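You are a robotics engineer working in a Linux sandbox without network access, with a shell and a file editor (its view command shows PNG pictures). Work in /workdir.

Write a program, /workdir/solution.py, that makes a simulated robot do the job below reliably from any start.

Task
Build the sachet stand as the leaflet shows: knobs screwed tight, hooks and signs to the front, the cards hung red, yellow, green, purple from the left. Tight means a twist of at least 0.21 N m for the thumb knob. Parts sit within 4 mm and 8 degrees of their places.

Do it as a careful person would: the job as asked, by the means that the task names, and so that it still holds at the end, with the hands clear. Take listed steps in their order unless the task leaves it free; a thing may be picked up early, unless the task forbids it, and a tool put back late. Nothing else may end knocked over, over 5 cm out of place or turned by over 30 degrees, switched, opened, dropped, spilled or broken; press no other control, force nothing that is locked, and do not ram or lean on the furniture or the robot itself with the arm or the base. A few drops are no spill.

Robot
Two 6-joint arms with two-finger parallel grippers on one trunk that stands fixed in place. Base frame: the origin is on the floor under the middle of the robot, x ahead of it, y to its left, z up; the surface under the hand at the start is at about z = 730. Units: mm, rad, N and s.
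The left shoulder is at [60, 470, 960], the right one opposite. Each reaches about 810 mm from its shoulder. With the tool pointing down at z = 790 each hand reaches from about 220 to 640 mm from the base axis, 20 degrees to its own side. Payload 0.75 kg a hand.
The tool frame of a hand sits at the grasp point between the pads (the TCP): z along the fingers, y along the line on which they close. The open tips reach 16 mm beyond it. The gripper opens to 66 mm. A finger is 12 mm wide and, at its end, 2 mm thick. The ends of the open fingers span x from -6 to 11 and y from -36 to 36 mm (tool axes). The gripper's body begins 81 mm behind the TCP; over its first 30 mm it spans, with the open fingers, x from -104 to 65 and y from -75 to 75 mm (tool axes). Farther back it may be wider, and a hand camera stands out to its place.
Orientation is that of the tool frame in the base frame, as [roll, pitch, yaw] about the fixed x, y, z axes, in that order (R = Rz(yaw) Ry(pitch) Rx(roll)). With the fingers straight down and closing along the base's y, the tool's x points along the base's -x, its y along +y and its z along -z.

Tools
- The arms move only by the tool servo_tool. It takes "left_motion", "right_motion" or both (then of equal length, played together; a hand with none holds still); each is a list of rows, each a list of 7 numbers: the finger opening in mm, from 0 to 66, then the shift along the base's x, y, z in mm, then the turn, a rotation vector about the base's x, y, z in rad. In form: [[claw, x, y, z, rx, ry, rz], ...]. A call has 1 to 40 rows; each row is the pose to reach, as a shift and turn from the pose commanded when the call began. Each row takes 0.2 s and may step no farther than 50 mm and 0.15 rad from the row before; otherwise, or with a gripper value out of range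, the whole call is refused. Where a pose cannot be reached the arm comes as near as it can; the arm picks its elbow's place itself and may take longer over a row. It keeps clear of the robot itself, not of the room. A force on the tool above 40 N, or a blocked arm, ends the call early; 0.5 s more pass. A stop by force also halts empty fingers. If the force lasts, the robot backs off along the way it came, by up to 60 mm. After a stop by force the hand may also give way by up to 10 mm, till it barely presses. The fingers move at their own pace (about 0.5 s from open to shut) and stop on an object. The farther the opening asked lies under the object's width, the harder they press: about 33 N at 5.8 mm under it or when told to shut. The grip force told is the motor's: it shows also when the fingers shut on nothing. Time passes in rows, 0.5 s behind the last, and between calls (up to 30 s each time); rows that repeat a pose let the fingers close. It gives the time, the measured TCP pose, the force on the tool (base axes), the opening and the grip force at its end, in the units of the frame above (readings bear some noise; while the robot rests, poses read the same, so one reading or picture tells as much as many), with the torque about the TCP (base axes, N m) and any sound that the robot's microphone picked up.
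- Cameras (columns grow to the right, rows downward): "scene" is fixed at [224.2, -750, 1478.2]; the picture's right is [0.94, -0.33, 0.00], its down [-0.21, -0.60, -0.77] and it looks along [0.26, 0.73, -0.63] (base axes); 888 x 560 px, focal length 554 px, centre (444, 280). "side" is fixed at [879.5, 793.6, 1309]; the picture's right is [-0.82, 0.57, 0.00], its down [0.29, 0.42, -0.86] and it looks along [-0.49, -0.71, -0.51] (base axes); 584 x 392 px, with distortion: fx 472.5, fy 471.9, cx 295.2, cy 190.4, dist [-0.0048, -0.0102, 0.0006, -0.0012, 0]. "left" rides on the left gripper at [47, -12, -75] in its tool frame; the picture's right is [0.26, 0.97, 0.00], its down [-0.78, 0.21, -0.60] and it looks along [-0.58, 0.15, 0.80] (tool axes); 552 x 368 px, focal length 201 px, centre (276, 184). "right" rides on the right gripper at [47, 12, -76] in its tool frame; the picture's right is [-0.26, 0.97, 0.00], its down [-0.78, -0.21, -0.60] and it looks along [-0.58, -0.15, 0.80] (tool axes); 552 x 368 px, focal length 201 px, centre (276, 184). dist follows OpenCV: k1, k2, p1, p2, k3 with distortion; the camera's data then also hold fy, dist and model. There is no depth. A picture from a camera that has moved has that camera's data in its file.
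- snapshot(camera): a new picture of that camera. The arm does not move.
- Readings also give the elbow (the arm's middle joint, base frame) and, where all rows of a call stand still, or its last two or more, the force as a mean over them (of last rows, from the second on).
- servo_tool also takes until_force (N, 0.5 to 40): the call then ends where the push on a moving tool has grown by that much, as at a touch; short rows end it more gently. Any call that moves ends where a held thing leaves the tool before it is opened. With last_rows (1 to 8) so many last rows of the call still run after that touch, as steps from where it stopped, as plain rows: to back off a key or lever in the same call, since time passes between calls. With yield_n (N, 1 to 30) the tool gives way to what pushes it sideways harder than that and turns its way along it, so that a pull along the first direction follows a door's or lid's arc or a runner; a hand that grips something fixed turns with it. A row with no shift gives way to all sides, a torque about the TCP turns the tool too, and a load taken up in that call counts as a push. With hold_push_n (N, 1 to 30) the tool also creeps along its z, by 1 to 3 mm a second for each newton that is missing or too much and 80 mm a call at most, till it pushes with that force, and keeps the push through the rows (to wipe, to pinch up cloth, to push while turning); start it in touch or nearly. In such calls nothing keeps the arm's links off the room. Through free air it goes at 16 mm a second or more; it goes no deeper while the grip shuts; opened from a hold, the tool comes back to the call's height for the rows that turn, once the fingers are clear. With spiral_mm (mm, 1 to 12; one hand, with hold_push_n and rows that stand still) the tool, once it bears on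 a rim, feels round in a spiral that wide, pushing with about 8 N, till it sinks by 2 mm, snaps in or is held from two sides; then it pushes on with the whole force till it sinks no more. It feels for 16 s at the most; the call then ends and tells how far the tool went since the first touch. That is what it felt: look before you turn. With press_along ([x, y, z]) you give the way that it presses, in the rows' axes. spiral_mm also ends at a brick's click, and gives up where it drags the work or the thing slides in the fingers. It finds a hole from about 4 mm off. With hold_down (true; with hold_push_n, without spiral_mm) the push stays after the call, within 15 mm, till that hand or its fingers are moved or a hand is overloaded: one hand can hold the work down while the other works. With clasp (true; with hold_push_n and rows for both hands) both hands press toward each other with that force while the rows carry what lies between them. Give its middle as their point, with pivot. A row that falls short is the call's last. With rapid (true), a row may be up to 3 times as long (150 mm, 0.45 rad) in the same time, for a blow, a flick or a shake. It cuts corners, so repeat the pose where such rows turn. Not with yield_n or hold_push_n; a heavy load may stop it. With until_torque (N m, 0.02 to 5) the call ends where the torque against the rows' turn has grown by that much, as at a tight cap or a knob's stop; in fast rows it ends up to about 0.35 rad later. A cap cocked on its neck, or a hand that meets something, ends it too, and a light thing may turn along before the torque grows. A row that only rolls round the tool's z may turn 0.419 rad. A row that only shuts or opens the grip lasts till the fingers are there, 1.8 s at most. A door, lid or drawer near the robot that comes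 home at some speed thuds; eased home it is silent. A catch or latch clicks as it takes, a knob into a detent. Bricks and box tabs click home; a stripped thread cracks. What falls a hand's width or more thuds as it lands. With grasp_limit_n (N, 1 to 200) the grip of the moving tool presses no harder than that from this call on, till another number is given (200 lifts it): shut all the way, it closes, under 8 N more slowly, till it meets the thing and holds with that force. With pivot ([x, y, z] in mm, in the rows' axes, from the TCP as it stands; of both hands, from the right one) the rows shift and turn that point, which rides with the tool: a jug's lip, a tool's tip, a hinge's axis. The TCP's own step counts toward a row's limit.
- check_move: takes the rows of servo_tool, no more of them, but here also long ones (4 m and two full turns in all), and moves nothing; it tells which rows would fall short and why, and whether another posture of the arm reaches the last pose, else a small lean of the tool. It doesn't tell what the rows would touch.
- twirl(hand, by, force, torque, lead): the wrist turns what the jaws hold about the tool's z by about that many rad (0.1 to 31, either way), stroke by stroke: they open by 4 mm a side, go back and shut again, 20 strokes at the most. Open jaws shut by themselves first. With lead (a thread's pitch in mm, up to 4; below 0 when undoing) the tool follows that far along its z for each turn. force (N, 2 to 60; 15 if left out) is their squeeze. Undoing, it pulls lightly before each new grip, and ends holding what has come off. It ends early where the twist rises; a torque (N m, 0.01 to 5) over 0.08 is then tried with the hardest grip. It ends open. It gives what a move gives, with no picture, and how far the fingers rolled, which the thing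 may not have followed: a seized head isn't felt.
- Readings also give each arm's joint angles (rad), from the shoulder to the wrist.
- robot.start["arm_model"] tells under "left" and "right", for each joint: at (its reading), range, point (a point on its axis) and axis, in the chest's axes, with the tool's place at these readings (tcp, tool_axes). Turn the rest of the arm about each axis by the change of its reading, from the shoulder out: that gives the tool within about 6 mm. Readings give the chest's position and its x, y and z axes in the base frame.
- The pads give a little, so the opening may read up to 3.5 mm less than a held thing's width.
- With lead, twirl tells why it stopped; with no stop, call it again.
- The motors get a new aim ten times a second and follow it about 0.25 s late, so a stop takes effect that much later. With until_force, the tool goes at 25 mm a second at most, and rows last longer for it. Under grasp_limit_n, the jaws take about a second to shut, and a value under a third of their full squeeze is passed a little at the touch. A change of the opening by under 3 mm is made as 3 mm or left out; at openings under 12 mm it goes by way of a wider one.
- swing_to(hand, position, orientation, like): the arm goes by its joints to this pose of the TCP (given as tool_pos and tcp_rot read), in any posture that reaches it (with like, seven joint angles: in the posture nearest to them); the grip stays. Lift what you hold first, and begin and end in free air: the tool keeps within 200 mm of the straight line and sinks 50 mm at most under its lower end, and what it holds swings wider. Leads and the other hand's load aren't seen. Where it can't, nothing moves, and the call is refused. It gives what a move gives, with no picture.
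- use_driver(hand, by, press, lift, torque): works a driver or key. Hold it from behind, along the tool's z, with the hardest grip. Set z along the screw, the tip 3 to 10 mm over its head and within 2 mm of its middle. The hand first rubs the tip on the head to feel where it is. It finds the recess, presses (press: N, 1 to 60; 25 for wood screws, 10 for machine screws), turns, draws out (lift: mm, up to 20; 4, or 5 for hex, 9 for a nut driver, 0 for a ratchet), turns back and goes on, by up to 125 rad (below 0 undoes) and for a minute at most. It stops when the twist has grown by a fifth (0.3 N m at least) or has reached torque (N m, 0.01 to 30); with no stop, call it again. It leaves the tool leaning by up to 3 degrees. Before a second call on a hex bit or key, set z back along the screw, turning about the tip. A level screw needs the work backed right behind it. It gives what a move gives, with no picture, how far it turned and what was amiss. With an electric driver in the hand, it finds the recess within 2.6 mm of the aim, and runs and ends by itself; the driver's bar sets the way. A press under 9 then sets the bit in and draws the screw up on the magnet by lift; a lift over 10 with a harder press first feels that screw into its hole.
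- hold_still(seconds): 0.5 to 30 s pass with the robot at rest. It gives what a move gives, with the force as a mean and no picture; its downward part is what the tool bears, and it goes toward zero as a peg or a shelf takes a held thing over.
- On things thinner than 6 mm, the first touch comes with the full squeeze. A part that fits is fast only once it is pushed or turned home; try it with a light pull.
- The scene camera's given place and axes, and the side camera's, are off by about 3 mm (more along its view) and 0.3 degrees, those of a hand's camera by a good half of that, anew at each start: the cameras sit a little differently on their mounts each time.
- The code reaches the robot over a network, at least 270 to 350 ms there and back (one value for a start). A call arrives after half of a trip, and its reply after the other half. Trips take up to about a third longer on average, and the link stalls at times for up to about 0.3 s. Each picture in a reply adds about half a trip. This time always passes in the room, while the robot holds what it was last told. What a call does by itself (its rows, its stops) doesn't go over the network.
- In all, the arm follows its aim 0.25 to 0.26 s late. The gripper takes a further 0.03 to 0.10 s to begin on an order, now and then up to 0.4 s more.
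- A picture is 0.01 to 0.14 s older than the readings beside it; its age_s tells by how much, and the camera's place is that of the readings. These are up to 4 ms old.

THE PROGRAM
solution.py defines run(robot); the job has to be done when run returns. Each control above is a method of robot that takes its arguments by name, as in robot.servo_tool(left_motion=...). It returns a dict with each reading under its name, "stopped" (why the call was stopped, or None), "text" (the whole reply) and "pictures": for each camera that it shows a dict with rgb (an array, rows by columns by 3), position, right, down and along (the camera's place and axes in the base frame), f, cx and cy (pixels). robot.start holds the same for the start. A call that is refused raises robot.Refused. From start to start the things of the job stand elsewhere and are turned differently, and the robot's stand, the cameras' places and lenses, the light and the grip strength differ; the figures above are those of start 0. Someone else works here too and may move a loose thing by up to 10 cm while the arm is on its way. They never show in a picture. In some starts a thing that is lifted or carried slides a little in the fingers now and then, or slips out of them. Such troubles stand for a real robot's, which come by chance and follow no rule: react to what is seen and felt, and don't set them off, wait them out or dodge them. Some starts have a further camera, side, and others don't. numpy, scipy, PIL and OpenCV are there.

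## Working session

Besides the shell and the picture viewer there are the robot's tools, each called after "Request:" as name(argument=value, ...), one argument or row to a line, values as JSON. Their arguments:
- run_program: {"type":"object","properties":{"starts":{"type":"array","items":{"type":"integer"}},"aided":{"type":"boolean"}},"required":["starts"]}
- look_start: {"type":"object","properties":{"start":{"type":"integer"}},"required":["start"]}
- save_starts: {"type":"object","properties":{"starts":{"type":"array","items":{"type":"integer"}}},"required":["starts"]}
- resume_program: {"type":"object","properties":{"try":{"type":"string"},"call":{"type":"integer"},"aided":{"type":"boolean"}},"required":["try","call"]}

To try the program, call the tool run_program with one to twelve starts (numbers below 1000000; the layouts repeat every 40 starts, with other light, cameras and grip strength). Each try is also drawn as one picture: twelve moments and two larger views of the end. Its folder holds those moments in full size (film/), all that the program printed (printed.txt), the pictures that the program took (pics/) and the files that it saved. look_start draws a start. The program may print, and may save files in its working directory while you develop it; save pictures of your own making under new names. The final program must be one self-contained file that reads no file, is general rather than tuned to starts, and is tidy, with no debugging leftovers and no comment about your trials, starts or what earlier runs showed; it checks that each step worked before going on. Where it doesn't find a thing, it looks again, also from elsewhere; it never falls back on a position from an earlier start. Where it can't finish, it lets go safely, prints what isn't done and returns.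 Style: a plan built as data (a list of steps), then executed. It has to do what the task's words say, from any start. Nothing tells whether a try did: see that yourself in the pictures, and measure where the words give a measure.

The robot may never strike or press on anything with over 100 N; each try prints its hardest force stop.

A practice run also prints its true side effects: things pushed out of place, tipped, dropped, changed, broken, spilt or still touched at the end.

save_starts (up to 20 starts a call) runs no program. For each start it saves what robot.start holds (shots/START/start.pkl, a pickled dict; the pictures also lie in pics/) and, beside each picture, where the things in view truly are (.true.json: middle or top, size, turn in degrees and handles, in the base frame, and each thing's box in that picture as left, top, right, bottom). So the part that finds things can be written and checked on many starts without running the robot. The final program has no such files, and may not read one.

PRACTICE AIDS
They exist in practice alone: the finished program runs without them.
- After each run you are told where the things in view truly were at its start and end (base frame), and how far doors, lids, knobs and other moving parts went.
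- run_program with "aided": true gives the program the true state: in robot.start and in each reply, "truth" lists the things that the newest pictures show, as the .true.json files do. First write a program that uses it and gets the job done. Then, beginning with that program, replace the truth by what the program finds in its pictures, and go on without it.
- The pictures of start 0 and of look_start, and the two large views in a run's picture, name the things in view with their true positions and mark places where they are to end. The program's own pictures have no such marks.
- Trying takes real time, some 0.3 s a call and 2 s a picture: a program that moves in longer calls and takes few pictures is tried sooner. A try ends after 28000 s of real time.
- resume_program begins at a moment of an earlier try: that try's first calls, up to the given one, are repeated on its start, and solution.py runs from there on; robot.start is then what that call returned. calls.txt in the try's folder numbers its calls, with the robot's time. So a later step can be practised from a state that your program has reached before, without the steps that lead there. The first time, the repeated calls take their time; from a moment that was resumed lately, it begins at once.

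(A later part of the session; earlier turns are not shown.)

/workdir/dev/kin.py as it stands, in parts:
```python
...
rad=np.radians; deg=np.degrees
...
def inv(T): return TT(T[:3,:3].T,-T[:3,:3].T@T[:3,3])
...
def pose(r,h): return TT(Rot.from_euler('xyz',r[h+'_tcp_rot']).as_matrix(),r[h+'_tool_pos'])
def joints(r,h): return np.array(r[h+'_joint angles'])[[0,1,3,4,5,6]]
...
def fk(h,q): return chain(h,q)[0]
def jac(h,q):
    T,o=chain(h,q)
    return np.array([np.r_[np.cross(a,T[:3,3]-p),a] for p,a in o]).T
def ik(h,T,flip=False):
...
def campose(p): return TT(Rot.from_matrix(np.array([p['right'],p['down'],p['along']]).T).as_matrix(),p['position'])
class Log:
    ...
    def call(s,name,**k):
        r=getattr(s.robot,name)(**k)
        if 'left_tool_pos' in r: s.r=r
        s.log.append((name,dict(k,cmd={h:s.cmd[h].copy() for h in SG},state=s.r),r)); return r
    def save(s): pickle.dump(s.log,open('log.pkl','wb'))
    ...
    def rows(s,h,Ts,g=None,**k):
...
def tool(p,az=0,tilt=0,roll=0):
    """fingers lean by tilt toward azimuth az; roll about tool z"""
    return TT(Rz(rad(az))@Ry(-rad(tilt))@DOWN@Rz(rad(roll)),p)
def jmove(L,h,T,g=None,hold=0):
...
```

View /workdir/v/a.png

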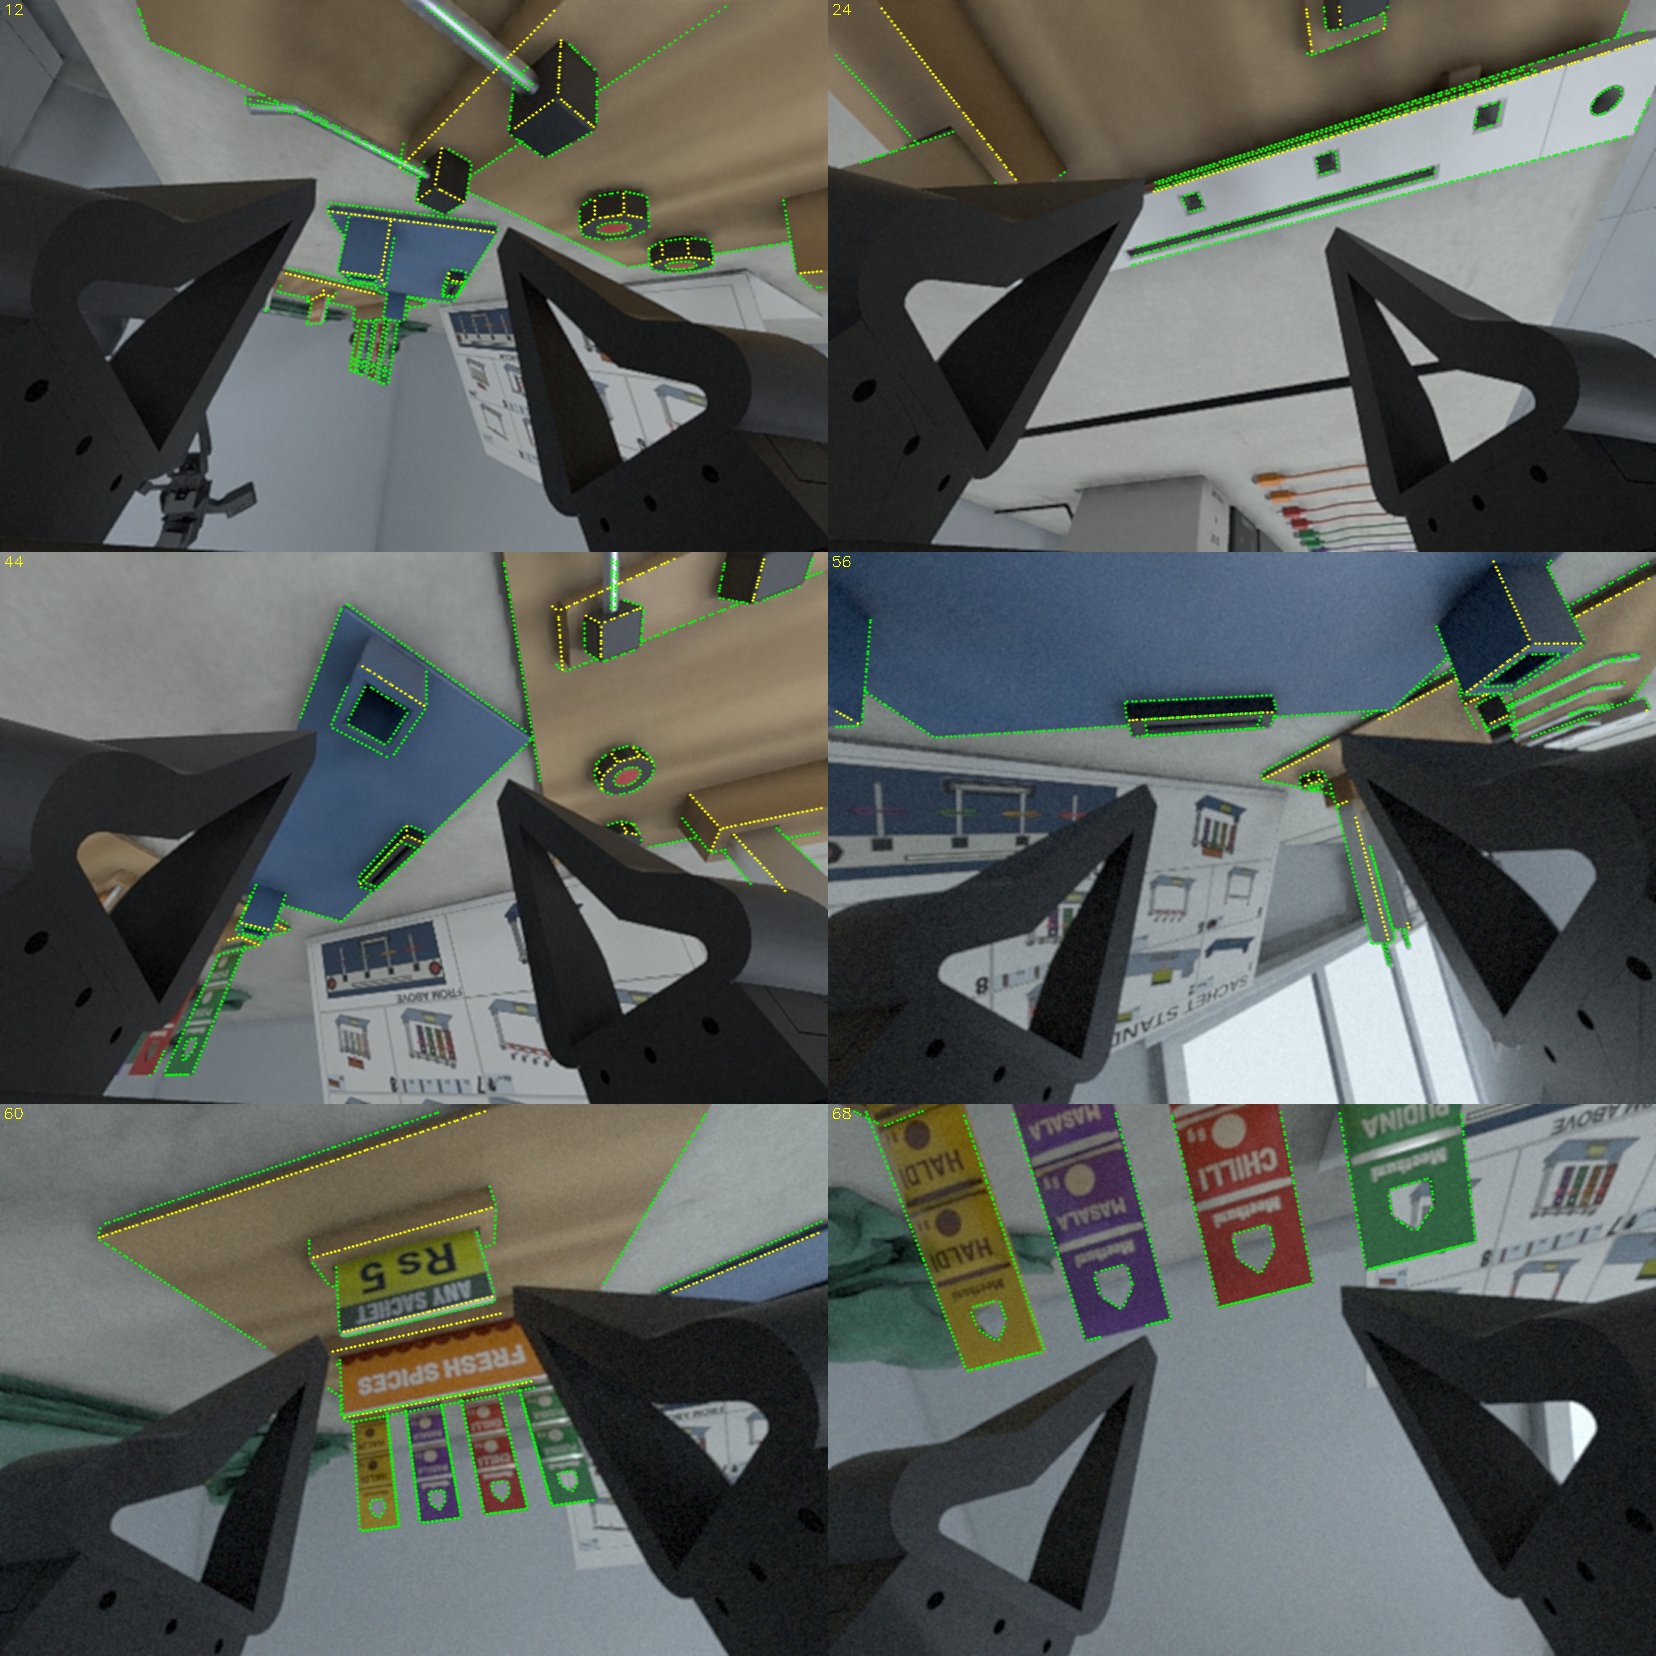

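```bash
cd /workdir; cat >> dev/cal2.py <<'E'
pickle.dump([(k,a['camera'],E.pose('cam'),a['state'],a['cmd'],campose(pickle.load(open('runs/005_start17/log.pkl','rb'))[k][2]['pictures'][a['camera']])) for k,E,pic,names,F,a in out],open('dev/cams17.pkl','wb'))
E
python3 - <<'E'
import json
p=json.load(open('/workdir/dev/par.json')); p.update(w_r=2,p_r=4,h_sd=5,h_d=20,Lp_y=0,Lp_d=37); json.dump(p,open('/workdir/dev/par.json','w'))
E
python3 dev/cal2.py 12 >/dev/null 2>&1; cat > dev/err1.py <<'E'
import sys; sys.path.insert(0,'/workdir/dev')
from kin import *
np.set_printoptions(precision=1,suppress=True,linewidth=200,formatter={'float':lambda x:'%5.1f'%x})
D=pickle.load(open('dev/cams17.pkl','rb')); prev={}
for k,h,C,st,cmd,Cg in sorted(D,key=lambda d:(d[1],d[0])):
    H=pose(st,h); Ht=C@inv(inv(H)@Cg); q=joints(st,h); qt=ik(h,Ht); qc=ik(h,cmd[h])
    F=fk(h,q)
    print(k,h[0],'q',deg(q).round(),'true-read',deg(qt-q),'cmd-read',deg(qc-q),'dp',Ht[:3,3]-H[:3,3],'fk',np.abs(F[:3,3]-H[:3,3]).max().round(1))
E
python3 dev/err1.py
```

```text
4 l q [ 39.0   5.0 115.0   0.0  60.0  39.0] true-read [  0.9  -0.4  -0.0  -1.7   0.3  -0.1] cmd-read [ -0.0   1.3  -0.2  -0.0  -0.3   0.2] dp [ -0.6  -0.4   3.2] fk 0.6
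6 l q [ 35.0  19.0 111.0   0.0  50.0  35.0] true-read [  0.9  -0.6   0.1  -1.8   0.2  -0.2] cmd-read [ -0.3   1.3  -1.0  -0.1  -0.3  -0.1] dp [ -0.8  -0.4   3.1] fk 0.5
8 l q [ 32.0  19.0 121.0   0.0  41.0  31.0] true-read [  0.8  -0.7   0.3  -1.8   0.1  -0.1] cmd-read [ -0.8  -0.0  -0.7  -0.2  -0.1  -0.4] dp [ -0.6  -0.1   3.1] fk 0.1
10 l q [ 34.0  17.0 129.0  21.0  17.0 -35.0] true-read [  0.8  -0.9   0.4  -3.0  -0.2   1.1] cmd-read [  0.7  -0.9  -0.3  -3.1  -0.8   3.1] dp [ -2.2  -0.7   2.9] fk 0.6
12 l q [ 24.0  21.0 133.0  98.0  29.0 -138.0] true-read [  0.4  -0.7   0.7  -1.0  -0.4  -1.3] cmd-read [  0.4   1.3   0.1   3.1  -0.7  -2.8] dp [ -4.9   1.3   0.7] fk 0.6
14 l q [ 38.0  19.0 119.0   1.0  44.0 -54.0] true-read [  0.8  -0.5   0.1  -1.5  -0.1  -0.4] cmd-read [  0.5  -1.1  -0.6  -1.5  -0.8   1.7] dp [  0.1  -1.5   2.9] fk 0.1
16 l q [ 52.0   9.0 147.0 -79.0  24.0 126.0] true-read [  1.8  -0.7   0.3   0.5   0.8  -1.4] cmd-read [ -0.1   0.2  -0.4  -0.8  -0.4   1.1] dp [ -5.0  -3.6   3.1] fk 0.5
18 l q [ 27.0  19.0 113.0  -1.0  48.0 128.0] true-read [  0.8  -0.6   0.4  -1.3   0.1  -0.5] cmd-read [ -0.7   0.9  -0.7   1.4  -0.8  -1.3] dp [ -1.7  -1.0   3.1] fk 0.3
20 l q [ 12.0   6.0 136.0   1.0  40.0  12.0] true-read [  0.5  -0.9   0.2  -1.6   0.1  -0.7] cmd-read [  0.2  -0.0  -0.5  -0.6  -0.6   0.6] dp [ -0.2   1.5   3.3] fk 0.6
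22 l q [ 10.0  15.0 122.0   1.0  42.0  10.0] true-read [  0.4  -0.7   0.4  -1.5   0.0  -0.8] cmd-read [  0.1   1.6  -1.5  -0.6   0.3   0.5] dp [ -0.2   1.5   3.3] fk 0.4
24 l q [  9.0  20.0 113.0  -1.0  46.0  69.0] true-read [  0.6  -0.9   0.6  -1.7  -0.2  -0.4] cmd-read [ -0.3   1.5  -1.8   0.5   0.8  -0.4] dp [ -1.7   0.7   3.5] fk 0.6
26 l q [ 27.0  20.0 126.0 -37.0  46.0 125.0] true-read [  1.4  -0.6   0.4  -1.3   0.6  -0.1] cmd-read [ -0.1  -1.0   0.1   0.3  -0.7   0.0] dp [ -1.0  -3.5   3.7] fk 0.3
28 l q [ -0.0  19.0 122.0  16.0  38.0 -73.0] true-read [  0.4  -0.9   0.4  -1.7  -0.1  -0.5] cmd-read [  0.4  -0.5  -0.2  -0.9  -1.7   1.1] dp [ -0.7   1.4   3.7] fk 0.4
30 l q [ 31.0  33.0  92.0   0.0  54.0  31.0] true-read [  1.6   0.5  -0.8  -3.5   0.8   2.3] cmd-read [  0.1   1.6  -2.3  -0.3   0.9   0.3] dp [ -0.3  -3.8  -0.0] fk 0.3
36 l q [ 31.0   1.0 128.0 -74.0  24.0  94.0] true-read [  0.5  -1.7   0.3   2.8   0.2  -4.9] cmd-read [ -0.3  -0.8  -0.3   0.0  -0.0  -0.3] dp [ -5.1  -2.5   7.3] fk 0.4
38 l q [ 22.0   8.0  91.0  -8.0  62.0  24.0] true-read [  0.5  -0.7  -0.1  -1.4   0.5  -0.9] cmd-read [  0.4   0.4  -0.4  -0.4   0.2   0.7] dp [ -1.6   1.0   5.6] fk 0.5
40 l q [ 17.0  29.0  56.0   0.0  95.0  17.0] true-read [  0.4   0.1  -0.8  -1.4   0.6  -0.8] cmd-read [  0.1   0.6  -0.9  -0.4   0.6   0.1] dp [  0.6   1.0   3.9] fk 0.2
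42 l q [ 43.0  24.0  71.0   1.0  87.0   3.0] true-read [  0.8  -0.0  -0.7  -1.6   0.4  -0.5] cmd-read [  0.5  -1.8   0.1  -0.7  -0.4   0.3] dp [ -0.2  -1.1   3.6] fk 0.6
44 l q [ 47.0  30.0  91.0  -1.0  48.0   7.0] true-read [  0.9  -0.5   0.4  -2.0  -0.4   0.0] cmd-read [  0.6   0.9  -0.3  -0.7  -0.3   1.1] dp [ -2.0  -1.2   2.5] fk 0.3
46 l q [ 43.0  32.0  97.0  12.0  22.0 -17.0] true-read [  0.8  -0.7   0.9  -2.6  -0.8   0.5] cmd-read [  0.3   0.9  -0.5  -2.1  -0.2   2.5] dp [ -4.1  -1.2   2.0] fk 0.3
48 l q [ 48.0  31.0  98.0   4.0  18.0  -5.0] true-read [  0.7  -0.6   0.8  -2.4  -0.5   0.3] cmd-read [  0.8  -1.7  -0.4  -2.6   0.0   3.2] dp [ -4.4  -0.7   2.3] fk 0.5
50 l q [ 33.0  -7.0 101.0   0.0  87.0  32.0] true-read [  0.6  -0.4  -0.5  -1.5   0.6  -0.8] cmd-read [ -0.5  -1.0  -0.1  -0.0   0.5  -0.2] dp [  0.2   1.9   4.8] fk 0.1
2 r q [ 26.0 -16.0 118.0   1.0  79.0  26.0] true-read [  1.7   0.8  -1.0  -4.2   1.8   3.7] cmd-read [  0.8  -0.0   0.6  -0.7  -1.3   1.0] dp [  1.9  -6.1   1.6] fk 0.4
52 r q [ 47.0  30.0  89.0  -0.0  52.0   8.0] true-read [  0.5   0.4  -0.7  -3.4   1.7   2.1] cmd-read [  0.8   1.0  -1.3  -1.6  -0.5   1.3] dp [  2.3  -5.7  -0.4] fk 0.4
54 r q [ 39.0  30.0 100.0   5.0  21.0  -5.0] true-read [  0.7   0.5  -0.6  -4.0   1.3   3.1] cmd-read [  0.5   0.9  -0.2  -3.9  -0.9   4.2] dp [ -2.3  -0.3  -4.3] fk 0.6
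56 r q [ 45.0  36.0  94.0  33.0   8.0 -36.0] true-read [  0.5   0.6  -1.0  -4.9   2.3   4.3] cmd-read [  0.6   1.4  -1.2  -6.0  -1.6   6.4] dp [ -6.0   3.8  -5.1] fk 0.3
58 r q [ 35.0  -4.0 126.0   1.0  58.0  34.0] true-read [  0.8   0.6  -0.8  -4.0   1.8   3.0] cmd-read [  0.3   0.6   0.4  -0.8  -1.3   1.1] dp [  2.7  -7.6   0.8] fk 0.7
60 r q [ 45.0   2.0 150.0 -78.0  21.0 118.0] true-read [  0.7   0.4  -0.6  -3.0   1.8   2.2] cmd-read [  0.6   3.0  -0.5  -3.2   0.1   4.0] dp [  6.0   1.5   3.6] fk 0.3
62 r q [ 27.0  10.0 125.0   2.0  46.0 -44.0] true-read [  0.2   0.5  -1.3  -3.3   2.6   2.1] cmd-read [  0.8   1.3  -0.6  -1.6  -1.5   1.9] dp [  2.1  -6.6   1.8] fk 0.7
64 r q [ 23.0  16.0 109.0  -1.0  54.0  93.0] true-read [  1.1   0.9  -1.6  -4.0   2.7   3.2] cmd-read [ -0.2   1.6  -1.2   0.7  -0.1  -0.1] dp [  1.3  -4.1   1.2] fk 0.1
66 r q [ 27.0  14.0 126.0 -91.0  19.0 111.0] true-read [  0.7   0.7  -1.0  -1.6   1.7   0.9] cmd-read [  0.9  -0.1  -0.9   0.3   0.9   0.3] dp [  5.5   2.9   3.4] fk 0.3
68 r q [ 30.0  15.0 126.0 -123.0  29.0 142.0] true-read [  1.0   1.3  -0.2  -5.7   3.5   5.0] cmd-read [  1.0   1.7  -1.8   2.6   1.2  -1.8] dp [  4.4   9.1   4.7] fk 0.3
70 r q [ 14.0  34.0  65.0   1.0  81.0  14.0] true-read [  0.9   1.7  -3.2  -3.7   3.6   3.5] cmd-read [  0.7   0.9  -1.0  -1.1   0.3   0.9] dp [  1.1  -4.5   1.4] fk 0.5
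72 r q [ 10.0  34.0  65.0   1.0  83.0 -60.0] true-read [  0.8   1.7  -3.1  -3.4   3.2   2.6] cmd-read [  0.5  -1.2   1.7  -1.2  -2.5   0.6] dp [  2.7  -5.3   1.4] fk 0.6
74 r q [ 26.0 -16.0 118.0   1.0  78.0  26.0] true-read [  1.5   0.7  -0.9  -4.1   1.8   3.6] cmd-read [  0.6   0.2   0.3  -0.7  -0.9   0.7] dp [  1.8  -7.8   1.6] fk 0.5
```

```bash
cd /workdir; cat > solution.py <<'E'
import sys; sys.path.insert(0,'/workdir/dev')
from kin import *
np.set_printoptions(precision=2,suppress=True,linewidth=200,formatter={'float':lambda x:'%5.2f'%x})
def run(robot):
    L=Log(robot); h='left'
    T=tool([400,200,900],0,0,0); jmove(L,h,T); q0=ik(h,T)
    def show(t):
        q=ik(h,pose(L.r,h)); qc=ik(h,L.cmd[h]); F=np.r_[L.r[h+'_wrist_force'],np.array(L.r[h+'_torque'])*1000]
        print('%5.1f %-6s'%(L.r['clock'],t),'q',deg(q-q0),'c-q',deg(qc-q),'tau',jac(h,q).T@F/1000)
    show('arr')
    for i in range(3): L.call('hold_still',seconds=3); show('hold')
    for a in list(np.arange(0.5,3.1,0.5))+list(np.arange(2.5,-3.1,-0.5))+list(np.arange(-2.5,0.1,0.5)):
        L.rows(h,[fk(h,q0+rad(a))]); show('%.1f'%a)
    L.save()
E
```

```text
(no output)
```

Request:
run_program(
  starts=[17],
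  aided=true,
)

```text
start 17: the program ran to its end; ended at 41 s after 28 calls; force stops 0; side effects: none; picture: runs/008_start17/film.png
truly, at the start (base frame, mm): sachet stand foot middle [488.0, -6.0, 755.0], turned 120.0 degrees; sachet price plate middle [350.0, -316.0, 764.0], turned -90.0 degrees; cross bar middle [428.0, 418.0, 753.0], turned -1.0 degrees; square post middle [538.0, 364.0, 851.0], turned -91.0 degrees; square post middle [537.0, 294.0, 851.0], turned -91.0 degrees; display hook middle [352.0, 361.0, 754.0], turned -91.0 degrees; display hook middle [351.0, 313.0, 754.0], turned -91.0 degrees; display hook middle [351.0, 265.0, 754.0], turned -91.0 degrees; display hook middle [351.0, 217.0, 754.0], turned -91.0 degrees; spice header middle [440.0, -315.0, 769.0], turned -90.0 degrees; chilli sachet card middle [565.0, -282.0, 813.0], turned -90.0 degrees; turmeric sachet card middle [566.0, -410.0, 813.0], turned -90.0 degrees; mint sachet card middle [565.0, -218.0, 813.0], turned -90.0 degrees; masala sachet card middle [566.0, -346.0, 813.0], turned -90.0 degrees; thumb knob middle [541.0, 229.0, 746.0], turned -91.0 degrees; thumb knob middle [471.0, 230.0, 746.0], turned -91.0 degrees
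truly, at the end (base frame, mm): sachet stand foot middle [488.0, -6.0, 755.0], turned 120.0 degrees; sachet price plate middle [350.0, -316.0, 764.0], turned -90.0 degrees; cross bar middle [428.0, 418.0, 753.0], turned -1.0 degrees; square post middle [538.0, 364.0, 851.0], turned -91.0 degrees; square post middle [537.0, 294.0, 851.0], turned -91.0 degrees; display hook middle [352.0, 361.0, 754.0], turned -91.0 degrees; display hook middle [351.0, 313.0, 754.0], turned -91.0 degrees; display hook middle [351.0, 265.0, 754.0], turned -91.0 degrees; display hook middle [351.0, 217.0, 754.0], turned -91.0 degrees; spice header middle [440.0, -315.0, 769.0], turned -90.0 degrees; chilli sachet card middle [565.0, -282.0, 813.0], turned -90.0 degrees; turmeric sachet card middle [566.0, -410.0, 813.0], turned -90.0 degrees; mint sachet card middle [565.0, -218.0, 813.0], turned -90.0 degrees; masala sachet card middle [566.0, -346.0, 813.0], turned -90.0 degrees; thumb knob middle [541.0, 229.0, 746.0], turned -91.0 degrees; thumb knob middle [471.0, 230.0, 746.0], turned -91.0 degrees
06 -2.03 -1.48 -0.18 -0.36 -0.10]
 21.8 2.5    q [ 2.80  1.95  3.34  2.53  2.20  2.80] c-q [-0.30  0.55 -0.84 -0.03  0.30 -0.30] tau [ 0.23 -0.88 -1.21  0.06 -0.13  0.03]
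 23.0 2.0    q [ 2.17  1.96  3.02  2.17  2.04  1.96] c-q [-0.17  0.04 -1.02 -0.17 -0.04  0.04] tau [ 0.19  1.96  3.58  0.19  1.70  0.07]
 24.1 1.5    q [ 1.76  1.96  2.75  1.54  1.34  1.85] c-q [-0.26 -0.46 -1.25 -0.04  0.16 -0.35] tau [ 0.49  2.29  2.44  0.32  0.93  0.06]
 25.3 1.0    q [ 1.29  1.92  2.33  1.04  0.86  1.12] c-q [-0.29 -0.92 -1.33 -0.04  0.14 -0.12] tau [ 0.57  3.08  1.77  0.42  0.14  0.07]
 26.4 0.5    q [ 0.75  1.79  1.69  0.50  0.37  0.85] c-q [-0.25 -1.29 -1.19 -0.00  0.13 -0.35] tau [ 0.52  3.27  1.14  0.44 -0.39  0.09]
 27.5 0.0    q [ 0.19  1.49  0.92  0.07  0.11  0.17] c-q [-0.19 -1.49 -0.92 -0.07 -0.11 -0.17] tau [ 0.48  3.48  1.83  0.35 -0.12  0.07]
 28.6 -0.5   q [-0.44  0.87  0.57 -0.24 -0.54 -0.31] c-q [-0.06 -1.37 -1.07 -0.26  0.04 -0.19] tau [ 0.35  3.47  1.83  0.30  0.03  0.08]
 29.8 -1.0   q [-0.88  0.34  0.05 -0.93 -0.97 -1.10] c-q [-0.12 -1.34 -1.05 -0.07 -0.03  0.10] tau [ 0.49  3.44  1.69  0.39 -0.07  0.07]
 31.0 -1.5   q [-1.52 -0.20 -0.46 -1.10 -1.31 -1.46] c-q [ 0.02 -1.30 -1.04 -0.40 -0.19 -0.04] tau [ 0.48  3.84  2.40  0.38  0.23  0.10]
 32.2 -2.0   q [-1.95 -0.59 -1.32 -1.81 -1.70 -2.14] c-q [-0.05 -1.41 -0.68 -0.19 -0.30  0.14] tau [ 0.19  3.49  2.12  0.29  0.22  0.07]
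 33.2 -2.5   q [-2.39 -1.04 -1.76 -2.39 -2.39 -2.50] c-q [-0.11 -1.46 -0.74 -0.11 -0.11  0.00] tau [ 0.16  3.54  1.30  0.20 -0.33  0.06]
 34.3 -3.0   q [-2.88 -1.48 -2.42 -2.93 -2.68 -2.83] c-q [-0.12 -1.52 -0.58 -0.07 -0.32 -0.17] tau [ 0.37  3.40  1.57  0.35 -0.12  0.07]
 35.4 -2.5   q [-2.73 -1.56 -2.29 -2.69 -2.82 -2.89] c-q [ 0.23 -0.94 -0.21  0.19  0.32  0.39] tau [ 0.01 -0.51 -4.70 -0.24 -3.15 -0.09]
 36.6 -2.0   q [-2.07 -1.65 -1.49 -2.30 -2.64 -1.96] c-q [ 0.07 -0.35 -0.51  0.30  0.64 -0.04] tau [-0.09 -0.53 -4.26 -0.21 -2.94 -0.07]
 37.8 -1.5   q [-1.61 -1.63 -1.38 -1.80 -1.90 -1.74] c-q [ 0.11  0.13 -0.12  0.30  0.40  0.24] tau [-0.25 -1.21 -2.67 -0.31 -1.64 -0.08]
 38.9 -1.0   q [-1.22 -1.65 -0.55 -0.87 -1.57 -1.24] c-q [ 0.22  0.65 -0.45 -0.13  0.57  0.24] tau [-0.04 -1.83 -2.51 -0.17 -1.13 -0.09]
 39.9 -0.5   q [-0.69 -1.50 -0.07 -0.66 -1.07 -0.95] c-q [ 0.19  1.00 -0.43  0.16  0.57  0.45] tau [-0.17 -2.47 -1.59 -0.22 -0.29 -0.05]
 41.0 0.0    q [-0.17 -1.12  0.30 -0.31 -0.35 -0.14] c-q [ 0.17  1.12 -0.30  0.31  0.35  0.14] tau [-0.54 -1.10  0.16 -0.39  0.32 -0.08]
```

```bash
cd /workdir; cat runs/008*/printed.txt | head -20
```

```text
  2.0 arr    q [ 0.24 -1.08 -0.21 -0.06  0.53  0.28] c-q [-0.24  1.08  0.21  0.06 -0.53 -0.28] tau [ 0.35 -2.44 -2.17  0.12 -0.19 -0.01]
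  6.0 hold   q [ 0.16 -0.93  0.01  0.02  0.25  0.17] c-q [-0.16  0.93 -0.01 -0.02 -0.25 -0.17] tau [ 0.57 -1.73 -0.91  0.23  0.39  0.03]
  9.9 hold   q [ 0.16 -0.80  0.01 -0.00  0.28  0.25] c-q [-0.16  0.80 -0.01  0.00 -0.28 -0.25] tau [ 0.29 -1.74 -0.61  0.09  0.51  0.01]
 13.8 hold   q [ 0.16 -0.73  0.02 -0.02  0.35  0.26] c-q [-0.16  0.73 -0.02  0.02 -0.35 -0.26] tau [ 0.03 -0.99  0.17  0.01  0.69 -0.00]
 14.9 0.5    q [ 0.21 -0.70  0.66  0.35  0.29  0.16] c-q [ 0.29  1.20 -0.16  0.15  0.21  0.34] tau [-0.32 -2.32 -1.89 -0.28 -0.28 -0.07]
 16.0 1.0    q [ 0.92 -0.20  1.28  0.69  0.63  1.12] c-q [ 0.08  1.20 -0.28  0.31  0.37 -0.12] tau [-0.25 -2.75 -2.23 -0.25 -0.56 -0.06]
 17.2 1.5    q [ 1.43  0.24  1.76  1.40  1.27  1.32] c-q [ 0.07  1.26 -0.26  0.10  0.23  0.18] tau [-0.13 -2.12 -1.62 -0.20 -0.43 -0.09]
 18.3 2.0    q [ 2.05  0.62  2.50  1.76  1.57  2.14] c-q [-0.05  1.38 -0.50  0.24  0.43 -0.14] tau [-0.33 -2.33 -1.94 -0.28 -0.38 -0.10]
 19.5 2.5    q [ 2.59  1.32  2.84  2.09  2.19  2.46] c-q [-0.09  1.18 -0.34  0.41  0.31  0.04] tau [-0.38 -2.42 -2.18 -0.29 -0.57 -0.09]
 20.6 3.0    q [ 2.97  1.86  3.35  2.55  2.60  3.07] c-q [ 0.03  1.14 -0.35  0.45  0.40 -0.07] tau [-0.06 -2.03 -1.48 -0.18 -0.36 -0.10]
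 21.8 2.5    q [ 2.80  1.95  3.34  2.53  2.20  2.80] c-q [-0.30  0.55 -0.84 -0.03  0.30 -0.30] tau [ 0.23 -0.88 -1.21  0.06 -0.13  0.03]
 23.0 2.0    q [ 2.17  1.96  3.02  2.17  2.04  1.96] c-q [-0.17  0.04 -1.02 -0.17 -0.04  0.04] tau [ 0.19  1.96  3.58  0.19  1.70  0.07]
 24.1 1.5    q [ 1.76  1.96  2.75  1.54  1.34  1.85] c-q [-0.26 -0.46 -1.25 -0.04  0.16 -0.35] tau [ 0.49  2.29  2.44  0.32  0.93  0.06]
 25.3 1.0    q [ 1.29  1.92  2.33  1.04  0.86  1.12] c-q [-0.29 -0.92 -1.33 -0.04  0.14 -0.12] tau [ 0.57  3.08  1.77  0.42  0.14  0.07]
 26.4 0.5    q [ 0.75  1.79  1.69  0.50  0.37  0.85] c-q [-0.25 -1.29 -1.19 -0.00  0.13 -0.35] tau [ 0.52  3.27  1.14  0.44 -0.39  0.09]
 27.5 0.0    q [ 0.19  1.49  0.92  0.07  0.11  0.17] c-q [-0.19 -1.49 -0.92 -0.07 -0.11 -0.17] tau [ 0.48  3.48  1.83  0.35 -0.12  0.07]
 28.6 -0.5   q [-0.44  0.87  0.57 -0.24 -0.54 -0.31] c-q [-0.06 -1.37 -1.07 -0.26  0.04 -0.19] tau [ 0.35  3.47  1.83  0.30  0.03  0.08]
 29.8 -1.0   q [-0.88  0.34  0.05 -0.93 -0.97 -1.10] c-q [-0.12 -1.34 -1.05 -0.07 -0.03  0.10] tau [ 0.49  3.44  1.69  0.39 -0.07  0.07]
 31.0 -1.5   q [-1.52 -0.20 -0.46 -1.10 -1.31 -1.46] c-q [ 0.02 -1.30 -1.04 -0.40 -0.19 -0.04] tau [ 0.48  3.84  2.40  0.38  0.23  0.10]
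 32.2 -2.0   q [-1.95 -0.59 -1.32 -1.81 -1.70 -2.14] c-q [-0.05 -1.41 -0.68 -0.19 -0.30  0.14] tau [ 0.19  3.49  2.12  0.29  0.22  0.07]
```

```bash
cd /workdir; ls; ls src dev runs; wc -l src/* dev/*.py
```

```text
dev
mont.py
pics
runs
shots
solution.py
src
start0
summ.py
v
dev:
__pycache__
base.py
cal1.py
cal2.py
cams17.pkl
err1.py
fit17.pkl
kin.py
par.json
shapes0.py
t_mat.py

runs:
002_start1
004_start0
005_start17
006_start10
007_start33
008_start17

src:
a_maths.py
c_shape.py
e_picture.py
f_estimate.py
   97 src/a_maths.py
  100 src/c_shape.py
  108 src/e_picture.py
  284 src/f_estimate.py
   36 dev/base.py
   43 dev/cal1.py
   50 dev/cal2.py
    8 dev/err1.py
   79 dev/kin.py
   51 dev/shapes0.py
   15 dev/t_mat.py
  871 total
```

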